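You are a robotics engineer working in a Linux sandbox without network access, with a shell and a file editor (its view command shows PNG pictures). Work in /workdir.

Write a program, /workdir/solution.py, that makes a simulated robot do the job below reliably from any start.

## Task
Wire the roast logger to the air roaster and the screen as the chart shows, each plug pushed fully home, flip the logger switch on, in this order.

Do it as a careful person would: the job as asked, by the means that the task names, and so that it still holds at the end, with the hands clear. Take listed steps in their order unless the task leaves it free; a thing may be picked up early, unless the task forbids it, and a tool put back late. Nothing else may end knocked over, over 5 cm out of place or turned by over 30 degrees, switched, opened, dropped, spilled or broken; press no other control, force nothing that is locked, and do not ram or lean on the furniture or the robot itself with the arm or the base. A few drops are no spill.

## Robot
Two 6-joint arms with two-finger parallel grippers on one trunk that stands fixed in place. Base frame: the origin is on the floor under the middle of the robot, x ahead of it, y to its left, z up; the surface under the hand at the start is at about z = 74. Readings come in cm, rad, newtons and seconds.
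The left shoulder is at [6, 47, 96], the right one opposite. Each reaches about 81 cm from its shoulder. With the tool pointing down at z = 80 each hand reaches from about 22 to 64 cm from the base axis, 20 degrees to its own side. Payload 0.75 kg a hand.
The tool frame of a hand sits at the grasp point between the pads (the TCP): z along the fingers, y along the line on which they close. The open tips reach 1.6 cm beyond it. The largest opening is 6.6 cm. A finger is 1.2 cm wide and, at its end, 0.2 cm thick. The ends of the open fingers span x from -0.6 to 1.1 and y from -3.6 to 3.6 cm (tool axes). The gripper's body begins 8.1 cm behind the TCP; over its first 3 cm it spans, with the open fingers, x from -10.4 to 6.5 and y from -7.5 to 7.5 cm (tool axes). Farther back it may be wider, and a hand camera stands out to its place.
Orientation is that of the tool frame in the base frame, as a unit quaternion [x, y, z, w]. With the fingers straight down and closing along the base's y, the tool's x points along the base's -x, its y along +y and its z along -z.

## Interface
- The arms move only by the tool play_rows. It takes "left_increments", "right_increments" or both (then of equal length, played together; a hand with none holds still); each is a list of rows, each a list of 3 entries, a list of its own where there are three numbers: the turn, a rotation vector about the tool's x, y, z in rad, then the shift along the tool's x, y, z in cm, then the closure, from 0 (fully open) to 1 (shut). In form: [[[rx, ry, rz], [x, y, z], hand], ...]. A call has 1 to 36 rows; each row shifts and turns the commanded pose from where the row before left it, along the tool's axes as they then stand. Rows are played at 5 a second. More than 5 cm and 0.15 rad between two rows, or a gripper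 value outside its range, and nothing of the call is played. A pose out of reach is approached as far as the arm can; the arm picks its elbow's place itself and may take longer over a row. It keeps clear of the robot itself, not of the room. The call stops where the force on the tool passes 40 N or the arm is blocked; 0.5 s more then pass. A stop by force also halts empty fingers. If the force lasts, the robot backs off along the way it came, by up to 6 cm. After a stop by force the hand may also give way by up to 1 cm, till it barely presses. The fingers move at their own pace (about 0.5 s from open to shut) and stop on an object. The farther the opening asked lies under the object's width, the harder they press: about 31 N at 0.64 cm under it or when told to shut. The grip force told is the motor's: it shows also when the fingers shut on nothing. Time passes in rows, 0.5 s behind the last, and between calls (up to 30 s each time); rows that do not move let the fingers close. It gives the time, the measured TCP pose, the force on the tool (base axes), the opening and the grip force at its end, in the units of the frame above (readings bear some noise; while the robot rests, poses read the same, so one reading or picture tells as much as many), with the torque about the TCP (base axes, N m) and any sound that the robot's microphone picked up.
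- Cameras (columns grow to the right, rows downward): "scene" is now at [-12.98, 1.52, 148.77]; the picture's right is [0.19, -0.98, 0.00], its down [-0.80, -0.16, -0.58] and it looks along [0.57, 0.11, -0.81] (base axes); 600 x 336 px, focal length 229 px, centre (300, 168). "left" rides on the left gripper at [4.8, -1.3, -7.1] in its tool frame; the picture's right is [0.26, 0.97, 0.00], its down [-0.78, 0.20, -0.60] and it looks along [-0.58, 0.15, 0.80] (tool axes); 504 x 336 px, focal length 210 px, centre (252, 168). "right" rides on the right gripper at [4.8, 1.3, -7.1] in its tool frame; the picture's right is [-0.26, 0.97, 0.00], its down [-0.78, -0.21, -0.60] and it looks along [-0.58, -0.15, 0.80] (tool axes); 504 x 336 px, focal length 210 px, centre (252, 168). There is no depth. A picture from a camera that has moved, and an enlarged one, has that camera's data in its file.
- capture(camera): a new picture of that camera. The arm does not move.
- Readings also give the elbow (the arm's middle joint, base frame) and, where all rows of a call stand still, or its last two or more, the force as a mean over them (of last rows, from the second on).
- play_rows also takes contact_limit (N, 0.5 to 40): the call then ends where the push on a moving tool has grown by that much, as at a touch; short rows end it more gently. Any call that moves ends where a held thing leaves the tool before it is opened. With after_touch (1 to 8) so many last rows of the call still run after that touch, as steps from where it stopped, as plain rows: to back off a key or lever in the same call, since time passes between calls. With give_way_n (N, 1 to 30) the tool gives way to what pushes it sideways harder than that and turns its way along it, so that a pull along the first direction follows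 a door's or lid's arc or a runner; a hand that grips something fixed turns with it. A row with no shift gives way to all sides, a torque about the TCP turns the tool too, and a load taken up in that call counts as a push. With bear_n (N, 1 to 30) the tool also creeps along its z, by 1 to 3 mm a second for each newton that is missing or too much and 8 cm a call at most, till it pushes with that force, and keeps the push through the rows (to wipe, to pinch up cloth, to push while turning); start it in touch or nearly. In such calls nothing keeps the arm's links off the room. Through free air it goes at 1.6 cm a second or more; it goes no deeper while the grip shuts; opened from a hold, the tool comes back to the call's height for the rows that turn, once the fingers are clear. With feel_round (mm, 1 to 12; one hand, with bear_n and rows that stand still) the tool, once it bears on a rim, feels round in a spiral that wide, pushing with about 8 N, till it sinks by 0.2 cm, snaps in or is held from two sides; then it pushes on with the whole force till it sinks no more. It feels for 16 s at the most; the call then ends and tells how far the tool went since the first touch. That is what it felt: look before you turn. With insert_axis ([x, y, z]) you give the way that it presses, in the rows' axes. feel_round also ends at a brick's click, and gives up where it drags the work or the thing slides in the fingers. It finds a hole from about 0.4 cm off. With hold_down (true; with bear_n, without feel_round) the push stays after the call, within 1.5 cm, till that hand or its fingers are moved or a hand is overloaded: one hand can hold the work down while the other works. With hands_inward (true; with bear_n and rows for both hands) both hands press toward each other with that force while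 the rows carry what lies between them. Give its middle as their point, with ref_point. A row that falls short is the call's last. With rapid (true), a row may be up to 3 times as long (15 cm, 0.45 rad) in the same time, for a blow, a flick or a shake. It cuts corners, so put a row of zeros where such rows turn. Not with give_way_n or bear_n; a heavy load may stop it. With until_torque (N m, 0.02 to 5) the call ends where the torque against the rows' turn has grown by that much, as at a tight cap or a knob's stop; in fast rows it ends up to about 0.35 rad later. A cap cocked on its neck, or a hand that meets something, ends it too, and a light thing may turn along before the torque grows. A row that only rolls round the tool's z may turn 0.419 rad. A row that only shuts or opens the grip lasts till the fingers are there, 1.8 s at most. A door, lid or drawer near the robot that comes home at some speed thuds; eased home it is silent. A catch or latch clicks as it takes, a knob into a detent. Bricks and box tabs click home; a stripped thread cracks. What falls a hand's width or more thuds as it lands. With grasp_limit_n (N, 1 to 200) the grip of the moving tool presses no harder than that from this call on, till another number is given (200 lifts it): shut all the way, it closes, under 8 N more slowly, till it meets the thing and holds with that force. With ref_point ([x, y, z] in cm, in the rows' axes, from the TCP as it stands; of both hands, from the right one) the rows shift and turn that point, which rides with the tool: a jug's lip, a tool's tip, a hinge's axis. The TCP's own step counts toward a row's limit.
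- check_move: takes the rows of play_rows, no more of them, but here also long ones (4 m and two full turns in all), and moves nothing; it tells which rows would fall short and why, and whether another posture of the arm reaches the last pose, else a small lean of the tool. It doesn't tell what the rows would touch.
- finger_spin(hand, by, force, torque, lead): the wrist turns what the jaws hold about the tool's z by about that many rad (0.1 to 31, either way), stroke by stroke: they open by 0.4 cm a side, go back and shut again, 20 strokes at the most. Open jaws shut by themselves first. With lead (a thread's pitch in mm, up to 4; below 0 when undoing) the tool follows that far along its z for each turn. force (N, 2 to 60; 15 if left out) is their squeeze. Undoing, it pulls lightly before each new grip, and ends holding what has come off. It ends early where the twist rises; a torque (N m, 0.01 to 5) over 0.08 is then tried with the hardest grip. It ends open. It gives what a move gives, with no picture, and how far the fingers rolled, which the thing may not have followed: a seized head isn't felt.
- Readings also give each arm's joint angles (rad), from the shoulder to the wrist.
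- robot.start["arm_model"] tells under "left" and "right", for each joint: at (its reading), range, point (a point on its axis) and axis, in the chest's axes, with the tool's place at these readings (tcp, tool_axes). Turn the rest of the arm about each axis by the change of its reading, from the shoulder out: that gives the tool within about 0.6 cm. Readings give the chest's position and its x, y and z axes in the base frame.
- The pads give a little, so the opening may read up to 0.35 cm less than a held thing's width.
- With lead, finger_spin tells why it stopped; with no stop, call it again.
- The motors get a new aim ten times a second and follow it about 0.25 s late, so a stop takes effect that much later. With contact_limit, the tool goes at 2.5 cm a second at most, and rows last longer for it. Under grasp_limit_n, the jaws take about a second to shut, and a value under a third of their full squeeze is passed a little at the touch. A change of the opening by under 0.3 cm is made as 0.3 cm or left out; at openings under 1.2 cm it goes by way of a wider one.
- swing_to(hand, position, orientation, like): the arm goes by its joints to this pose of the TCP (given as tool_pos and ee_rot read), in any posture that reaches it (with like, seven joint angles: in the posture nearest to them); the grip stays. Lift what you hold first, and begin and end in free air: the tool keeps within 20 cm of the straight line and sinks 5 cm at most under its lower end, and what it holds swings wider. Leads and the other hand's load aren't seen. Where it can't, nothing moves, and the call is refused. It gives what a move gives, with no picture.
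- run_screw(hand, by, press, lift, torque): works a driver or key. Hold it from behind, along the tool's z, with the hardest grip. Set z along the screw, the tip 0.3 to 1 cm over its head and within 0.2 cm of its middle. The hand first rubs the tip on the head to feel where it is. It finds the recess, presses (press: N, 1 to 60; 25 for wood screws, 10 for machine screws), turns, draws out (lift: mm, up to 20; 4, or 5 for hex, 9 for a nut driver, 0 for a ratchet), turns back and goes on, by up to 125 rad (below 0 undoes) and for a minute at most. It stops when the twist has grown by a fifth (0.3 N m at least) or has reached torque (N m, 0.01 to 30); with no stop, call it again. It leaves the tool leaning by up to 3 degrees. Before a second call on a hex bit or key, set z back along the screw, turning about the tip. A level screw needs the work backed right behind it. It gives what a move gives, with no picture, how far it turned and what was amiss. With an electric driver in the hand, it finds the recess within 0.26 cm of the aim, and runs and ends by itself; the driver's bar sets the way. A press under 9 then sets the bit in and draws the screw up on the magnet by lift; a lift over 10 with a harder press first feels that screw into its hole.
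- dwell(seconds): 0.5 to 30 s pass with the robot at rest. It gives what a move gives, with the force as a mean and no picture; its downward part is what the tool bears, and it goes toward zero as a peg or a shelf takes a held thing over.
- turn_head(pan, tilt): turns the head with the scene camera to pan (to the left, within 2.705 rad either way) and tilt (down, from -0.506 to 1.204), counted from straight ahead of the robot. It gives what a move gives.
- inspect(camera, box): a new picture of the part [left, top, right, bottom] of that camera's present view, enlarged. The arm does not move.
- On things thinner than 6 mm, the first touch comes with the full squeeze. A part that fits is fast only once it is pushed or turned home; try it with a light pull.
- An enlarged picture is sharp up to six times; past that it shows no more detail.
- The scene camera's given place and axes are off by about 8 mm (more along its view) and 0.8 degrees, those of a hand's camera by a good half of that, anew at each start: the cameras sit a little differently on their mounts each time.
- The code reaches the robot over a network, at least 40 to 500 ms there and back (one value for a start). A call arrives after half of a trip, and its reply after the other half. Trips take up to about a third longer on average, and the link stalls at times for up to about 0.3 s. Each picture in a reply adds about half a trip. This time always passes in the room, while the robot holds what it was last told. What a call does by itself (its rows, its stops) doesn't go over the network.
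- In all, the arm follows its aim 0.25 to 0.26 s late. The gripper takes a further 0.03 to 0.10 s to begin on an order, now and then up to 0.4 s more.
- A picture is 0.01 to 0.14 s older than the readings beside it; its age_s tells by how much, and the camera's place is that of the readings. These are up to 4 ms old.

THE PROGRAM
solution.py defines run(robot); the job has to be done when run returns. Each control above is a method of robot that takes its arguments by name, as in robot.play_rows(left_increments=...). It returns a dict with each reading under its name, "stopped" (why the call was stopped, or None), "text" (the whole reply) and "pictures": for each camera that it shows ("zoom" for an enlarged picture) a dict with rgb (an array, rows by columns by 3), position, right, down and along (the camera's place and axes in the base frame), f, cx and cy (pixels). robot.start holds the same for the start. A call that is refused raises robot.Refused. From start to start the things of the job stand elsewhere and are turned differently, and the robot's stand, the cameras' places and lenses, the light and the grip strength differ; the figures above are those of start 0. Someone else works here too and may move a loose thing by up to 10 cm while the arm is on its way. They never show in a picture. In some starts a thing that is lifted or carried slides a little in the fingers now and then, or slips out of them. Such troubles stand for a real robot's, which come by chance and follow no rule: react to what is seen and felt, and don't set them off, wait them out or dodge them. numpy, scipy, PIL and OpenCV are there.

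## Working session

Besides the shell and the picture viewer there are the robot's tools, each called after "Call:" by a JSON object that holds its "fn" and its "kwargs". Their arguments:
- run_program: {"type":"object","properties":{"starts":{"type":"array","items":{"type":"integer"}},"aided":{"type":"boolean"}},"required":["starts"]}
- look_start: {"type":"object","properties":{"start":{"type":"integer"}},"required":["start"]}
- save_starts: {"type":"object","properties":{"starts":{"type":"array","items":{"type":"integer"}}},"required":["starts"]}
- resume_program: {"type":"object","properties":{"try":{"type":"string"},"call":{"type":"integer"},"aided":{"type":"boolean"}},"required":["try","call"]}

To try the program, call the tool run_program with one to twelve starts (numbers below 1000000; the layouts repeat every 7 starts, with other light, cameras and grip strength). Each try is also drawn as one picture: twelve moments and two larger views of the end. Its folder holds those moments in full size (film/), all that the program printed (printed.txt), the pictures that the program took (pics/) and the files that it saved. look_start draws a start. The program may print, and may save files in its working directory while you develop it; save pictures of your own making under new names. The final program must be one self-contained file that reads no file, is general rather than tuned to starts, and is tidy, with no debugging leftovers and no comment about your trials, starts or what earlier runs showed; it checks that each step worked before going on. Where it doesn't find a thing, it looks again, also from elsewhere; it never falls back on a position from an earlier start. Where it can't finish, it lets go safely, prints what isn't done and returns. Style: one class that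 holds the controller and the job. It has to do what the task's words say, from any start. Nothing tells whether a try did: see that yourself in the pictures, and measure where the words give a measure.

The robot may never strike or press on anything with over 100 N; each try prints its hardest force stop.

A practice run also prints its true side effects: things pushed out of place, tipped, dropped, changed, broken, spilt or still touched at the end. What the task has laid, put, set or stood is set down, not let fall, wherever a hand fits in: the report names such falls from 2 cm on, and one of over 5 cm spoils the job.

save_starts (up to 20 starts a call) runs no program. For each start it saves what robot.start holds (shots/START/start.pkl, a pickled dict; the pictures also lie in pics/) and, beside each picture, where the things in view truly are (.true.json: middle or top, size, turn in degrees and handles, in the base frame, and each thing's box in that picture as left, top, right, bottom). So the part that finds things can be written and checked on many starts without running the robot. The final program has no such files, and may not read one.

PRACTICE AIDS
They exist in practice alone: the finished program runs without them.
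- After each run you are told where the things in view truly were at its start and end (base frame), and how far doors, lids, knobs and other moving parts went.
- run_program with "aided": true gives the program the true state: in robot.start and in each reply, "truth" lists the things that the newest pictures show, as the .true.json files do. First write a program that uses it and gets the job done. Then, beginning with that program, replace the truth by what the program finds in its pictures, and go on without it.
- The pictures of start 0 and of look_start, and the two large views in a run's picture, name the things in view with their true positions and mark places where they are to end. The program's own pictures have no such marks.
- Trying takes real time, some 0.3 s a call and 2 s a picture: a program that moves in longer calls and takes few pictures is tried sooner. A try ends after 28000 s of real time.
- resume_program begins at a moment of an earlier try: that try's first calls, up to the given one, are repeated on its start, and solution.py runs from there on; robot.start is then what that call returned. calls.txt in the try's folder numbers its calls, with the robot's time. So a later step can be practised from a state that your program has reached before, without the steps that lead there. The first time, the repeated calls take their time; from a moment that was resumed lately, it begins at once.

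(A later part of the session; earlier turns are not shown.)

```bash
cd /workdir && cat src/b_arm.py
```

```text
class Wiring:
    """The controller and the job."""

    def __init__(self, robot):
        self.robot = robot
        self.now = robot.start
        self.model = {hand: self.arm_model(hand) for hand in HANDS}
        self.lens = {name: (picture["f"], picture["rgb"].shape[1::-1])
                     for name, picture in robot.start["pictures"].items()}
        self.mount = {hand: inverse(self.read_pose(hand)) @ self.camera_of(robot.start["pictures"][hand])
                      for hand in HANDS}
        self.aim = {hand: self.read_pose(hand) for hand in HANDS}
        self.trail = {hand: np.zeros(6) for hand in HANDS}
        self.closure = {hand: 0.0 for hand in HANDS}
        self.parked = set()
        self.heard = ""
        self.held = None
        self.switched_on = False
        self.scene_camera = None
        self.scene_error = np.eye(4)
        self.fronts = []
        self.sockets = []
        self.doubted = []  # sightings of plugs that a closer look did not bear out
        self.seen_close = []  # what that look showed instead

        # What is learnt from the pictures: for each arm the errors of its joints and of its camera's
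        # mount, then the table's height, then for each front its x, y, yaw and its labels' offset.
        arm = [0.02, 0.02, 0.02, 0.05, 0.045, 0.05, 0.35, 0.35, 0.65, 0.007, 0.007, 0.007]
        self.belief = np.r_[np.zeros(24), TABLE_Z]
        self.doubt = np.diag(np.r_[arm, arm, 0.3] ** 2)

    def ask(self, control, **arguments):
        """Call one of the robot's controls, and keep what it heard meanwhile."""
        reply = getattr(self.robot, control)(**arguments)
        self.heard += reply.get("heard", "")
        return reply

    # ------------------------------------------------------------------------------ kinematics

    def arm_model(self, hand):
        given = self.now["arm_model"][hand]
        chest = np.array(self.now["chest position"])
        axes = np.array(given["axis"])[JOINTS]
        tool = pose(given["tcp"] + chest, Rotation.from_matrix(np.transpose(given["tool_axes"])).as_rotvec())
        return Record(at=np.array(given["at"])[JOINTS], limits=np.array(given["range"])[JOINTS], tool=tool,
                      axes=axes / np.linalg.norm(axes, axis=1)[:, None],
                      points=np.array(given["point"])[JOINTS] + chest)

    def forward(self, hand, joints):
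        """The tool's pose at these joint angles, and its Jacobian."""
        model = self.model[hand]
        chain, axes, points = np.eye(4), [], []
        for axis, point, angle in zip(model.axes, model.points, joints - model.at):
            axes.append(chain[:3, :3] @ axis)
            points.append(place(chain, point))
            link = pose(turn=axis * angle)
            link[:3, 3] = point - link[:3, :3] @ point
            chain = chain @ link
        tool = chain @ model.tool
        return tool, np.vstack([np.cross(axes, tool[:3, 3] - points).T, np.transpose(axes)])

    def solve(self, hand, goal):
        """Joint angles that put the tool at a pose with the elbow up, or None."""
        reach = goal[:2, 3] - self.model[hand].points[0, :2]
        bearing = -SIDE[hand] * np.arctan2(reach[1], reach[0])
        spin = wrap(bearing + SIDE[hand] * np.arctan2(-goal[0, 1], goal[1, 1]))
        joints = np.array([bearing, 0.5, 1.6, 0.0, 0.9, spin])
        weight = np.array([1, 1, 1, 20, 20, 20])
        for _ in range(40):
            tool, jacobian = self.forward(hand, joints)
            miss = weight * np.r_[goal[:3, 3] - tool[:3, 3], turn_of(goal @ inverse(tool))]
            if np.linalg.norm(miss) < 0.003:
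                return joints
            slope = weight[:, None] * jacobian
            step = np.linalg.solve(slope.T @ slope + 0.05 * np.eye(6), slope.T @ miss)
            joints = joints + step / max(1, np.abs(step).max() / 0.35)
        return None

    def ease(self, hand, goal):
        """How far the arm stays from its limits and from a straight elbow or wrist; below 0 is too near."""
        joints = self.solve(hand, goal)
        if joints is None:
            return -1.0
        joints = joints - self.errors(hand)[:6]
        limits = self.model[hand].limits
        room = np.minimum(joints - limits[:, 0], limits[:, 1] - joints).min()
        return min(room - 0.03, joints[2] - 0.42, joints[4] - 0.2, 1.4 - abs(joints[3]))

    def errors(self, hand, belief=None):
        first = 12 * HANDS.index(hand)
        return (self.belief if belief is None else belief)[first:first + 12]

    def bend(self, hand, joints, offsets):
        """What takes the tool's pose as read to its true pose."""
        return self.forward(hand, joints + offsets)[0] @ inverse(self.forward(hand, joints)[0])

    def joints(self, hand):
        return np.array(self.now[hand + "_joint angles"])[JOINTS]

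    def read_pose(self, hand):
        return pose(self.now[hand + "_tool_pos"], Rotation.from_quat(self.now[hand + "_ee_rot"]).as_rotvec())

    def tool(self, hand):
        return self.bend(hand, self.joints(hand), self.errors(hand)[:6]) @ self.read_pose(hand)

    def joints_for(self, hand, goal):
        joints = self.solve(hand, goal)
        if joints is None:
            raise Trouble(f"the {hand} hand cannot reach {goal[:3, 3].round(1)}")
        return joints

    def as_read(self, hand, goal):
        """What the readings show when the tool is truly at this pose."""
        return self.bend(hand, self.joints_for(hand, goal), -self.errors(hand)[:6]) @ goal

    @property
    def table(self):
        return self.belief[24]

    # ------------------------------------------------------------------------------ motion

    def rows_to(self, hand, start, goal, stride):
        turn = turn_of(inverse(start) @ goal)
        shift = goal[:3, 3] - start[:3, 3]
        count = int(max(1, np.ceil(np.linalg.norm(shift) / stride), np.ceil(np.linalg.norm(turn) / 0.12)))
        rows = []
        for k in range(count):
            axes = (start @ pose(turn=turn * k / count))[:3, :3]
            rows.append([(turn / count).tolist(), (axes.T @ shift / count).tolist(), self.closure[hand]])
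        return rows

    def command(self, hand, aims, stride=3.5):
        """Play straight lines through poses given as the readings count them; tell if all were played."""
        rows, start = [], self.aim[hand]
        for aim in aims:
            rows += self.rows_to(hand, start, aim, stride)
            before, after = self.solve(hand, start), self.solve(hand, aim)
            if before is not None and after is not None:
                self.trail[hand] = np.clip(self.trail[hand] + after - before, -SLACK, SLACK)
            start = aim
        rows += [[[0, 0, 0], [0, 0, 0], self.closure[hand]]] * 3
        self.parked.discard(hand)
        for first in range(0, len(rows), 36):
            self.now = self.ask("play_rows", **{hand + "_increments": rows[first:first + 36]})
            if self.now["stopped"]:
                self.aim[hand], self.trail[hand] = self.read_pose(hand), np.zeros(6)
                return False
        self.aim[hand] = start
        return True

    def travel(self, hand, *goals, stride=3.5):
        """Move through free air to a true pose, by way of those before it that are within reach."""
        way = [goal for goal in goals[:-1] if self.ease(hand, goal) > -0.15]
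        aims = [self.as_read(hand, goal) for goal in way + [goals[-1]]]
        for _ in range(2):
            if not self.command(hand, aims, stride):
                self.check_hold()
                raise Trouble(f"the {hand} hand was stopped: {self.now['stopped']}")
            miss = inverse(self.aim[hand]) @ self.read_pose(hand)
            if np.linalg.norm(miss[:3, 3]) < 2.5 and np.linalg.norm(turn_of(miss)) < 0.12:
                return
            self.note("short", miss=miss[:3, 3], r=turn_of(miss))
            self.aim[hand], aims = self.read_pose(hand), aims[-1:]
        raise Trouble(f"the {hand} hand did not get where it was sent")

    def slack_for(self, hand, change):
        """How far each joint turns for a change of the tool's pose, and the slack it has to take up first."""
        here = self.tool(hand)
        turns = self.joints_for(hand, change @ here) - self.joints_for(hand, here)
        return turns, np.clip(self.trail[hand] + 6 * turns, -SLACK, SLACK) - self.trail[hand]

    def nudge(self, hand, change, stride=1.0):
        """Move the tool from where it is by a change of pose given in the base frame."""
        turns, slack = self.slack_for(hand, change)
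        aim = self.joints_for(hand, self.aim[hand])
        return self.command(hand, [self.bend(hand, aim, step) @ self.aim[hand] for step in (slack, slack + turns)], stride)

    def lag(self, hand, direction):
        """By how much the joints' aims lead them while the tool, now free, moves along a direction."""
        lead = self.joints_for(hand, self.aim[hand]) - self.joints_for(hand, self.read_pose(hand))
        return lead + self.slack_for(hand, pose(direction))[1]

    def bear(self, hand, direction, force, **options):
        """Creep along a direction of the base frame till the tool pushes with a force, then ease off."""
        def rows(shift):
            return {hand + "_increments": [[[0, 0, 0], shift.tolist(), self.closure[hand]]] * 10}

        axis = self.tool(hand)[:3, :3].T @ direction
        self.now = self.ask("play_rows", bear_n=force, insert_axis=axis.tolist(), **rows(0 * axis), **options)
        if not self.now["stopped"]:  # only a stop sets the arm's aim back to where the tool is
            self.now = self.ask("play_rows", contact_limit=0.5, **rows(0.08 * axis))
            self.note("synced", why=str(self.now["stopped"]))
        self.aim[hand] = self.read_pose(hand)

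    def press(self, hand, point, forces, lag):
        """Push with one force after another, all acting at a point.

        The soft joints give way unevenly, so a straight push needs an aim that lies beyond the tool by
        as much as the force bends each joint, and by the lag that friction and weight cause."""
        joints, start = self.joints(hand), self.read_pose(hand)
        jacobian, lever = self.forward(hand, joints)[1], point - self.tool(hand)[:3, 3]
        bends = [lag + jacobian.T @ np.r_[force, np.cross(lever, force)] / STIFFNESS for force in forces]
        self.command(hand, [self.bend(hand, joints, bend) @ start for bend in bends], 0.8)

    def set_opening(self, hand, opening):
        self.closure[hand] = float(1 - opening / FULL_OPENING)
        self.command(hand, [])
        return self.now[hand + "_width"]

    def park(self, hand):
        """Take a hand up and out to its own side, clear of the work and of the head's view."""
        if hand in self.parked:
            return
        here, rest = self.tool(hand), pointing((28, 44 * SIDE[hand], self.table + 30))
        x, y, z = here[:3, 3]
        clear = shifted(here, (min(0.0, 40 - x), 0.15 * (rest[1, 3] - y), self.table + 16 - z))
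        self.travel(hand, *[clear] * bool(z < self.table + 14), rest, stride=4.5)
        self.parked.add(hand)

    # ------------------------------------------------------------------------------ cameras

    @staticmethod
    def camera_of(picture):
        axes = np.column_stack([picture["right"], picture["down"], picture["along"]])
        return pose(picture["position"], Rotation.from_matrix(axes).as_rotvec())

    def true_camera(self, view, belief=None, play=0.0):
        """A hand camera's true pose, under a belief and with some play in the joints."""
        errors = self.errors(view.name, belief)
        bend = self.bend(view.name, view.joints, errors[:6] + play)
        return bend @ view.given @ pose(errors[6:9], errors[9:])

    def camera_in_tool(self, hand, belief=None):
        errors = self.errors(hand, belief)
        return self.mount[hand] @ pose(errors[6:9], errors[9:])

    def look(self, name, target=None, zoom=1.0):
        """Take a picture, enlarged about a point of the room if one is given."""
        if target is None:
            picture = self.ask("capture", camera=name)["pictures"][name]
        else:
            f, size = self.lens[name]
            camera = self.scene_camera if name == "scene" else self.tool(name) @ self.camera_in_tool(name)
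            half = np.round(np.array(size) / (2 * zoom))
            middle = project(Record(camera=camera, f=f, centre=np.array(size) / 2), target)
            middle = np.clip(np.round(middle), half, size - half)
            box = [int(v) for v in np.r_[middle - half, middle + half]]
            picture = self.ask("inspect", camera=name, box=box)["pictures"]["zoom"]
        view = Record(name=name, rgb=np.ascontiguousarray(picture["rgb"], np.uint8), f=picture["f"],
                      centre=np.array([picture["cx"], picture["cy"]]) - 0.5, given=self.camera_of(picture))
        view.hidden = np.zeros(view.rgb.shape[:2], np.uint8)
        view.masks = colour_masks(view.rgb)
        if name == "scene":
            view.camera = self.scene_camera = self.scene_error @ view.given
        else:
            view.joints, view.opening = self.joints(name), self.now[name + "_width"]
            view.camera = self.true_camera(view)
            for side in (-1, 1):
                paint_hull(view.hidden, project(view, finger_hull(side, view.opening), self.camera_in_tool(name)))
        return view
```

```bash
cd /workdir && cat src/c_survey.py
```

```text
    # ------------------------------------------------------------------------------ the devices

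    def find_device_edges(self, view):
        """The lines along which large things meet the table on the robot's side."""
        near, left, scale = 24.0, 52.0, 4
        plan = straighten(view, view.rgb, (near, left, self.table), (0, -1, 0), (1, 0, 0), (2 * left, 46), scale)
        _, saturation, value = hsv(plan)
        wood = np.median(saturation[:20 * scale]), np.median(value[:20 * scale])
        edges = []
        for dark, mask in ((False, (saturation < 0.7 * wood[0]) & (value > 0.7 * wood[1])),
                           (True, value < 0.5 * wood[1])):
            for blob in blobs(opened(~opened(~mask, 1.2 * scale).astype(bool), 3 * scale), 50 * scale ** 2):
                columns = np.nonzero(blob.mask.any(axis=0))[0]
                rows = blob.mask[:, columns].argmax(axis=0)
                on_line = max((np.abs(rows - slope * columns - offset) < 0.5 * scale
                               for slope in np.arange(-0.4, 0.41, 0.04)
                               for offset in np.percentile(rows - slope * columns, [10])), key=np.sum)
                if on_line.sum() < 7 * scale or not 0 < np.median(rows[on_line]) < 40 * scale:
                    continue
                slope, offset = np.polyfit(columns[on_line], rows[on_line], 1)
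                first, last = columns[np.abs(rows - slope * columns - offset) < 2.5 * scale][[0, -1]]
                middle = (first + last) / 2
                position = near + (slope * middle + offset) / scale, left - middle / scale, self.table + SOCKET_HEIGHT
                edges.append(Record(pose=level(position, np.arctan(slope)), width=(last - first) / scale, dark=dark))
        return edges

    def read_front(self, edge):
        """Find the sockets on a front, as the best row of marks that keep their pitch; None if there are none."""
        view = self.look("scene", place(edge.pose, (0, 0, 1.5)), 6)
        scale, half, top, kinds = 20, edge.width / 2 + 3, 3.0, list(HOLES)
        image = front_picture(view, whiteness(view.rgb), edge.pose, half, top, (2 * half, 9), scale)
        scores = np.array([similarity(image, blur(socket_template(HOLES[kind], edge.dark, (3.2, 1.8), scale), 1.0))
                           for kind in kinds])
        scores[:, cv2.morphologyEx(image, cv2.MORPH_GRADIENT, disc(scale))[18:-17, 32:-31] < 30] = 0
        best, marks = scores.max(axis=0), []
        for row, column in np.argwhere((best > 0.55) & (best == ndimage.maximum_filter(best, (scale, 3 * scale)))):
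            kind = scores[:, row, column].argmax()
            u, v, score = peak(np.pad(scores[kind], 1)[row:row + 3, column:column + 3])
            marks.append(Record(kind=kinds[kind], y=half - 1.6 - (column + u - 1) / scale,
                                z=top - 0.9 - (row + v - 1) / scale, score=score))
        rows = [[mark] for mark in marks]
        for row in rows:
            for mark in sorted(marks, key=lambda mark: -mark.y):
                if abs(row[-1].y - mark.y - SOCKET_PITCH) < 0.5 and abs(row[-1].z - mark.z) < 0.6:
                    row.append(mark)
        if not rows:
            return None
        row = max(rows, key=lambda row: sum(mark.score - 0.5 for mark in row))
        pixels = project(view, place(edge.pose, [(0, mark.y, mark.z) for mark in row]))
        points = np.array([on_plane(view, pixel, level((0, 0, self.table + SOCKET_HEIGHT))) for pixel in pixels])
        yaw = np.arctan2(*(points[0] - points[-1])[:2] * (-1, 1)) if len(row) > 1 else yaw_of(edge.pose)
        front = Record(view=view, dark=edge.dark, kinds=[mark.kind for mark in row], pixels=pixels,
                       lefts=SOCKET_PITCH * ((len(row) - 1) / 2 - np.arange(len(row))), pose=level(points.mean(axis=0), yaw))
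        front.foot = self.trace_foot(view, front.pose, edge.width)
        return front

    @staticmethod
    def trace_foot(view, front, width):
        """Two pixels, left and right, on the line where a front meets the wood."""
        line = [(0, y, -SOCKET_HEIGHT) for y in np.linspace(0.33, -0.33, 25) * width]
        warmth = view.rgb[..., 0].astype(np.float32) - view.rgb[..., 2]
        pixels, _ = find_edges(warmth, project(view, place(front, line)), np.tile([0.0, 1.0], (25, 1)), 14, 0)
        slope, offset = theilslopes(pixels[:, 1], pixels[:, 0], method="joint")[:2]
        return np.array([(u, slope * u + offset) for u in pixels[[0, -1], 0]])

    def fit_scene_camera(self, fronts, free_fronts):
        """Correct the head camera by the sockets it sees; free fronts are moved to suit it instead."""
        head = fronts[0].view.given

        def error(x):
            return head @ pose(x[:3], x[3:6]) @ inverse(head)

        def placed(x, k):
            return level(np.r_[x[6 + 3 * k:8 + 3 * k], self.table + SOCKET_HEIGHT], x[8 + 3 * k])

        def residual(x):
            misses = [np.diff(x[8::3]) / 0.005]
            for k, front in enumerate(fronts):
                front.view.camera = error(x) @ front.view.given
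                sockets = project(front.view, place(placed(x, k), np.outer(front.lefts, (0, 1, 0))))
                left, right = (place(inverse(placed(x, k)), on_plane(front.view, pixel, level((0, 0, self.table))))
                               for pixel in front.foot)
                misses += [(sockets - front.pixels).ravel() / 0.25, [(left[0] - right[0]) / 0.07]]
            return np.concatenate(misses)

        mean = np.r_[np.zeros(6), np.ravel([np.r_[front.pose[:2, 3], yaw_of(front.pose)] for front in fronts])]
        spread = np.r_[0.8, 0.8, 1.3, [0.014] * 3, ([10, 10, 0.5] if free_fronts else [0.1, 0.1, 0.005]) * len(fronts)]
        x, _ = fuse(mean, np.diag(spread ** 2), residual)
        self.scene_error = error(x)
        for k, front in enumerate(fronts):
            front.view.camera = self.scene_error @ front.view.given
            if free_fronts:
                front.pose = placed(x, k)

    def learn_front(self, front):
        """Make the sockets of a front, and the marks by which a hand camera will know it."""
        front.marks, grey = [], whiteness(front.view.rgb)
        for kind, left, pixel in zip(front.kinds, front.lefts, front.pixels):
            for offset, radius in HOLES[kind]:
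                size = (1.0, 1.0) if radius else (1.9, 1.6)
                template = blur(socket_template([(0, radius)], front.dark, size, FRONT_SCALE), 1.0)
                front.marks.append(Record(y=left + offset, z=0.0, template=template, label=False))
            upright = front.pose @ pose(turn=(0, np.pi / 2, 0))
            here = level(on_plane(front.view, pixel, upright), yaw_of(front.pose))
            label = front_picture(front.view, grey, here, 2.6, LABEL_RISE + 0.8, (5.2, 1.6))
            ink = np.clip((label - np.median(label)) * (1 if front.dark else -1), 0, None)
            ink[:, :8] = ink[:, -8:] = 0
            columns = np.nonzero(ink.max(axis=0) > 0.5 * ink.max())[0]
            cuts = np.linspace(columns[0], columns[-1], 1 + max(1, round(np.ptp(columns) / 50))).astype(int)
            for first, last in zip(cuts[:-1] - 6, cuts[1:] + 7):
                front.marks.append(Record(y=left + 2.6 - (first + last) / 2 / FRONT_SCALE, z=LABEL_RISE,
                                          template=label[:, first:last].copy(), label=True))
            self.sockets.append(Record(front=front, kind=kind, left=left, pixel=pixel, word=word_shape(ink),
                                       colour=None, way=None, done=False, ajar=None, passed=False, tries=0, fumbles=0))

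    def find_devices(self):
        for pan, tilt in ((0, 0.78), (0.1, 0.7), (-0.1, 0.88)):
            self.now = self.robot.turn_head(pan=pan, tilt=tilt)
            fronts = [self.read_front(edge) for edge in self.find_device_edges(self.look("scene"))]
            fronts = [front for front in fronts if front]
            if sorted(kind for front in fronts for kind in front.kinds) == sorted(2 * list(LEADS.values())):
                break
        else:
            raise Trouble("the ten sockets were not found")
        self.fit_scene_camera(fronts, True)
        self.fronts = fronts
        known = len(self.belief)
        shared = np.kron(np.ones((len(fronts),) * 2), np.diag([2.0, 1.5, 0.014, 0.02]) ** 2)
        self.doubt = np.pad(self.doubt, (0, 4 * len(fronts)))
        self.doubt[known:, known:] = shared + np.diag(np.tile([0.6, 0.4, 0.008, 0.02], len(fronts)) ** 2)
        for front in fronts:
            front.first = len(self.belief)
            self.belief = np.r_[self.belief, front.pose[:2, 3], yaw_of(front.pose), 0]
            self.learn_front(front)

    def front_pose(self, front, belief=None):
        belief = self.belief if belief is None else belief
        x, y, yaw = belief[front.first:front.first + 3]
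        return level((x, y, belief[24] + SOCKET_HEIGHT), yaw)

    def socket_pose(self, socket):
        return self.front_pose(socket.front) @ pose((0, socket.left, 0))

    # ------------------------------------------------------------------------------ the chart

    @staticmethod
    def find_chart_lines(rgb):
        """Both ends of each coloured line on the chart, by colour; empty if they are not all seen."""
        _, saturation, value = hsv(rgb)
        paper = blur((saturation < 0.3) & (value > 130), 5)
        found = []
        for colour, hue in HUES.items():
            tint = (np.abs((hsv(rgb)[0] - hue + 90) % 180 - 90) < (7 if hue < 40 else 25)) & (value > 70)
            for blob in blobs(tint & (saturation > (0.4 if hue < 40 else 0.2)), 30):
                left, _, width, height = blob.box
                if width > max(20, 2.5 * height) and paper[blob.mask].mean() > 0.3:
                    rows, columns = np.nonzero(blob.mask)
                    line = np.polyfit(columns, rows, 1)
                    ends = np.array([[u, np.polyval(line, u)] for u in (left, left + width - 1)])
                    found.append((colour, ends))
        for _, ends in found:
            length = np.linalg.norm(ends[1] - ends[0])
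            lines = {colour: other for colour, other in found
                     if (np.abs(other - ends) < (0.3 * length, 1.5 * length)).all()}
            if len(lines) == len(HUES):
                return lines
        return {}

    def read_chart_rows(self, view):
        """The two words that the chart joins by each lead; empty if it cannot be read."""
        lines = self.find_chart_lines(view.rgb)
        if not lines:
            return {}
        order = sorted(lines, key=lambda colour: lines[colour][:, 1].mean())
        heights = np.array([lines[colour][:, 1].mean() for colour in order])
        steps = np.r_[0, np.cumsum(np.round(np.diff(heights) / np.diff(heights).min()))]
        corners = np.array([[(u, 150 + 70 * step) for u in (220, 470)] for step in steps], np.float32)
        warp, _ = cv2.findHomography(np.concatenate([lines[colour] for colour in order]), corners.reshape(-1, 2))
        sheet = cv2.warpPerspective(view.rgb.max(axis=2), warp, (690, 560), flags=cv2.INTER_CUBIC)
        ink = np.clip(cv2.dilate(blur(sheet, 2), disc(41)) - sheet, 0, None)
        rows = {colour: int(150 + 70 * step) for colour, step in zip(order, steps)}
        free = [150 + 70 * step for step in range(-1, 5) if step not in steps]
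        rows["black"] = max(free, key=lambda row: np.percentile(ink[row - 5:row + 6, 250:440].max(axis=0), 10))
        bold = cv2.morphologyEx(ink, cv2.MORPH_OPEN, np.ones((4, 4))) > 0.4 * np.percentile(ink, 99)
        ink = ink * cv2.dilate(bold.astype(np.uint8), disc(7))
        return {colour: [word_shape(ink[row - 8:row + 24, left:left + 172]) for left in (35, 483)]
                for colour, row in rows.items()}

    def read_chart(self):
        """Give each socket the colour of the lead that the chart shows in it."""
        depth = np.mean([front.pose[0, 3] for front in self.fronts]) + 25
        for left, zoom in ((0, 2.2), (35, 2.2), (-35, 2.2), (0, 3.5), (20, 3.5), (-20, 3.5)):
            view = self.look("scene", (depth, left, self.table + 18), zoom)
            lines = self.find_chart_lines(view.rgb)
            if not lines:
                continue
            ends = np.concatenate(list(lines.values()))
            middle = on_plane(view, (ends.min(axis=0) + ends.max(axis=0)) / 2, pose((depth, 0, 0), (0, np.pi / 2, 0)))
            rows = self.read_chart_rows(self.look("scene", middle, min(6, zoom * 145 / np.ptp(ends[:, 0]))))
            words = [(colour, word) for colour, pair in rows.items() for word in pair]
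            if not words:
                continue
            likeness = np.array([[word_likeness(word, socket.word) if socket.kind == LEADS[colour] else -9
                                  for socket in self.sockets] for colour, word in words])
            picked = linear_sum_assignment(-likeness)
            self.note("chart", likeness=likeness, words=words)
            if likeness[picked].min() > 0.4:
                for i, j in zip(*picked):
                    self.sockets[j].colour = words[i][0]
                return
        raise Trouble("the chart could not be read")

    # ------------------------------------------------------------------------------ calibration

    def calibrate_mount(self, hand):
        """Learn how the camera sits on the hand from the outline of the open fingers."""
        views = []
        for y in (30, 22):
            self.travel(hand, pointing((33, y * SIDE[hand], self.table + 16)))
            views.append(self.look(hand, place(self.tool(hand), (0, 0, 0.6)), 1.7))
        view = views[-1]
        bright = np.max([straighten(other, other.rgb.max(axis=2), *self.pixel_plane(view, other))
                         for other in views], axis=0).astype(np.float32)
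        outlines = [finger_outline(side, view.opening) for side in (-1, 1)]
        active = 12 * HANDS.index(hand) + np.arange(6, 12)

        def seen(belief, outline):
            return project(view, outline, self.camera_in_tool(hand, belief))

        light = np.clip((bright - 65) / 25, -1, 1)
        reach, tips = int(view.f / 6), []
        for outline in outlines:
            corners = seen(self.belief, outline)
            drawing = np.ones(bright.shape, np.float32)
            cv2.fillPoly(drawing, [np.round(corners).astype(np.int32)], -1)
            u, v = np.round(corners[2]).astype(int)
            template = drawing[v - 20:v + 50, u - 35:u + 35]
            area = np.pad(light, reach)[v - 20:v + 50 + 2 * reach, u - 35:u + 35 + 2 * reach]
            tips.append(corners[2] + peak(similarity(area, template))[:2] - reach)
        belief, _ = fuse(self.belief, self.doubt,
                         lambda x: (seen(x, [outline[2] for outline in outlines]) - tips).ravel(), active)

        def samples(belief):
            points, normals = [], []
            for side, outline in zip((-1, 1), outlines):
                corners = seen(belief, outline)
                for k, count in ((0, 12), (1, 5), (3, 10)):
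                    along = corners[k + 1] - corners[k]
                    points += [corners[k] + t * along for t in np.linspace(0.15, 0.85, count)]
                    normals += [side * np.array([along[1], -along[0]]) / np.linalg.norm(along)] * count
            return np.array(points), np.array(normals)

        for reach in (10, 6, 3, 2):
            points, normals = samples(belief)
            edges, found = find_edges(bright, points, normals, reach, 4)

            def residual(x):
                return ((samples(x)[0] - edges) * normals).sum(axis=1)[found] / 0.8

            belief, doubt = fuse(self.belief, self.doubt, residual, active)
        self.note("mount", hand=hand, good=(np.abs(residual(belief)) < 1).sum(), errors=self.errors(hand, belief))
        if (np.abs(residual(belief)) < 1).sum() < 0.7 * len(points):
            return False
        self.belief, self.doubt = belief, doubt
        return True

    @staticmethod
    def pixel_plane(view, other):
        """Arguments by which straighten() lays another enlargement by the same camera over a view."""
        corner = place(other.camera, np.append(-0.5 - view.centre, view.f))
        return corner, other.camera[:3, 0], other.camera[:3, 1], view.rgb.shape[1::-1], 1

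    def mark_points(self, front, marks, belief):
        rise = belief[front.first + 3]
        return np.array([(0, mark.y, mark.z + rise * mark.label) for mark in marks])

    def search_front(self, view, front, wide):
        """Where the front seems to be in a hand camera's picture, found from all its marks together."""
        scale, start = (8, self.front_pose(front)) if wide else (20, self.front_pose(front))
        reach = 5.5 if wide else 1.0
        half = front.lefts[0] + 3
        sign = 1 if front.dark else -1

        def ink(image):
            size = disc(0.8 * scale)
            raised = cv2.morphologyEx(sign * image, cv2.MORPH_TOPHAT, size)
            return blur(raised, 0.15 * scale if wide else 0.08 * scale)

        template = ink(front_picture(front.view, whiteness(front.view.rgb), front.pose, half, 3.1, (2 * half, 4.2), scale))
        grey = blur(whiteness(view.rgb), max(0.5, 0.4 * view.f / 18 / scale))
        free = 1 - cv2.dilate(view.hidden, disc(9)).astype(np.float32)
        free[[0, -1]] = free[:, [0, -1]] = 0
        pivot = on_plane(view, np.array(view.rgb.shape[1::-1]) / 2, start @ pose(turn=(0, np.pi / 2, 0)))
        ray = (pivot - view.camera[:3, 3]) / np.linalg.norm(pivot - view.camera[:3, 3])
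        guesses = product(np.arange(-6, 6.1, 1.0), np.radians([-6, -3, 0, 3, 6]), np.radians([-5, 0, 5]))
        best = (-np.inf, start)
        for depth, roll, yaw in guesses if wide else [(0, 0, 0)]:
            guess = pose(pivot + depth * ray, (roll, 0, yaw)) @ pose(-pivot) @ start
            window = guess, half + reach, 3.1 + reach, (2 * (half + reach), 4.2 + 2 * reach), scale
            shown = front_picture(view, free, *window)
            seen = ink(front_picture(view, grey, *window)) * shown
            match = cv2.matchTemplate(seen, template, cv2.TM_CCORR)
            power = (cv2.matchTemplate(seen ** 2, np.ones_like(template), cv2.TM_CCORR) + 10 * scale ** 2)
            share = cv2.matchTemplate(shown, template ** 2, cv2.TM_CCORR) + 0.15 * (template ** 2).sum()
            u, v, score = peak(match / np.sqrt(power * share))
            if score > best[0]:
                best = score, guess @ pose((0, reach - u / scale, reach - v / scale))
        return best[1]

    def match_marks(self, view, front, guess, reach):
        """The marks that are found near where a guess of the front's pose puts them, and their pixels."""
        distance = np.linalg.norm(view.camera[:3, 3] - guess[:3, 3])
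        grey = blur(whiteness(view.rgb), max(0.4, 0.3 * view.f / min(distance, 16) / FRONT_SCALE))
        limit = np.array(view.rgb.shape[1::-1]) - 1
        margin = int(reach * FRONT_SCALE)
        marks, pixels = [], []
        for mark in front.marks:
            height, width = np.array(mark.template.shape) / FRONT_SCALE
            rim = [(0, mark.y + a * width * 0.4, mark.z + b * height * 0.4) for a in (-1, 0, 1) for b in (-1, 0, 1)]
            rim = np.round(project(view, place(guess, rim))).astype(int)
            if (rim < 0).any() or (rim > limit).any() or view.hidden[rim[:, 1], rim[:, 0]].any():
                continue
            edge = margin / FRONT_SCALE
            area = front_picture(view, grey, guess, mark.y + width / 2 + edge, mark.z + height / 2 + edge,
                                 (width + 2 * edge, height + 2 * edge))
            u, v, score = peak(similarity(area, mark.template))
            if score > 0.6:
                marks.append(mark)
                pixels.append(project(view, place(guess, (0, mark.y + edge - u / FRONT_SCALE,
                                                          mark.z + edge - v / FRONT_SCALE))))
        return marks, np.array(pixels)

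    def register(self, view, front, wide=False, learn=True, least=3):
        """Set a hand camera's true pose by the marks on a front, and learn from it; tell if it worked."""
        known = len(self.belief)
        play = np.array([0.0008, 0.0008, 0.0008, 0.002, 0.002, 0.002]) * (1 if learn else 4)
        mean, cov = np.r_[self.belief, np.zeros(6)], np.pad(self.doubt, (0, 6))
        cov[known:, known:] = np.diag(play ** 2)
        active = np.r_[12 * HANDS.index(view.name) + np.arange(12), 24, front.first + np.arange(4), known + np.arange(6)]
        start, guess = view.camera, self.search_front(view, front, wide)
        for reach in (0.45, 0.3, 0.15) if wide else (0.25, 0.12):
            marks, pixels = self.match_marks(view, front, guess, reach)
            if len(marks) < least:
                view.camera = start
                return False
            distance = np.linalg.norm(place(guess, self.mark_points(front, marks, mean)) - view.camera[:3, 3], axis=1)
            spread = np.array([0.03 if mark.label else 0.012 for mark in marks]) * view.f / distance

            def residual(x):
                points = place(self.front_pose(front, x), self.mark_points(front, marks, x))
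                seen = project(view, points, self.true_camera(view, x, x[known:]))
                return ((seen - pixels) / spread[:, None]).ravel()

            x, after = fuse(mean, cov, residual, active)
            view.camera = self.true_camera(view, x, x[known:])
            guess = self.front_pose(front, x)
        good = (np.abs(residual(x)).reshape(-1, 2).max(axis=1) < 2.5).sum()
        surprise = (x - mean) @ np.linalg.solve(cov, x - mean)
        self.note("register", view=view, pixels=pixels, good=good, surprise=surprise, play=x[known:] / play)
        if good < max(least, 0.7 * len(marks)) or surprise > 45:
            view.camera = start
            return False
        if learn:
            self.belief, self.doubt = x[:known], after[:known, :known]
        else:
            view.camera = self.front_pose(front) @ inverse(guess) @ view.camera
        return True

    def calibrate_arm(self, hand):
        """Learn an arm's joint errors and the places of the fronts from views of the sockets."""
        if not (self.calibrate_mount(hand) or self.calibrate_mount(hand)):
            raise Trouble(f"the {hand} camera does not show the fingers")
        near = [socket for socket in self.sockets
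                if self.ease(hand, self.socket_pose(socket) @ pointing((-4, 0, 1), 0, LEAN)) > 0]
        rich = max(self.fronts, key=lambda front: sum(socket.front is front for socket in near))
        middle = np.mean([socket.left for socket in near if socket.front is rich])
        for back, left in ((13, 0), (11, 3), (15, -3), (10, 0)):
            spot = self.front_pose(rich) @ pose((0, middle + left, 0))
            self.travel(hand, spot @ pointing((-back, 0, 6), 0, LEAN))
            if self.register(self.look(hand, place(spot, (0, 0, 1)), 1.6), rich, wide=True, least=7):
                break
        else:
            raise Trouble(f"the {hand} camera does not show the sockets")
        stances = [((-7, 0, 7), 0.0, 0.2), ((-8, 2, 2.5), -0.3, 0.5), ((-8, -2, 3.5), 0.3, 0.42)]
        for front in sorted(self.fronts, key=lambda front: front is not rich):
            lefts = [socket.left for socket in near if socket.front is front]
            seen = 0
            for k, left in enumerate(np.linspace(lefts[0], lefts[-1], 3) if lefts else []):
                spot = self.front_pose(front) @ pose((0, left, 0))
                for position, yaw, lean in stances[k:] + stances[:k]:
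                    if self.ease(hand, spot @ pointing(position, yaw, lean)) > 0:
                        break
                self.travel(hand, spot @ pointing(position, yaw, lean))
                view = self.look(hand, place(spot, (0, 0, 1)), 2.2)
                seen += self.register(view, front) or self.register(view, front, wide=True)
            if lefts and not seen:
                raise Trouble(f"the {hand} camera does not show all the sockets")
        self.park(hand)

    def survey(self):
        for hand in HANDS:
            self.park(hand)
        self.find_devices()
        self.read_chart()
        for hand in HANDS:
            self.calibrate_arm(hand)
        for front in self.fronts:
            front.pose = self.front_pose(front)
        self.fit_scene_camera(self.fronts, False)
```

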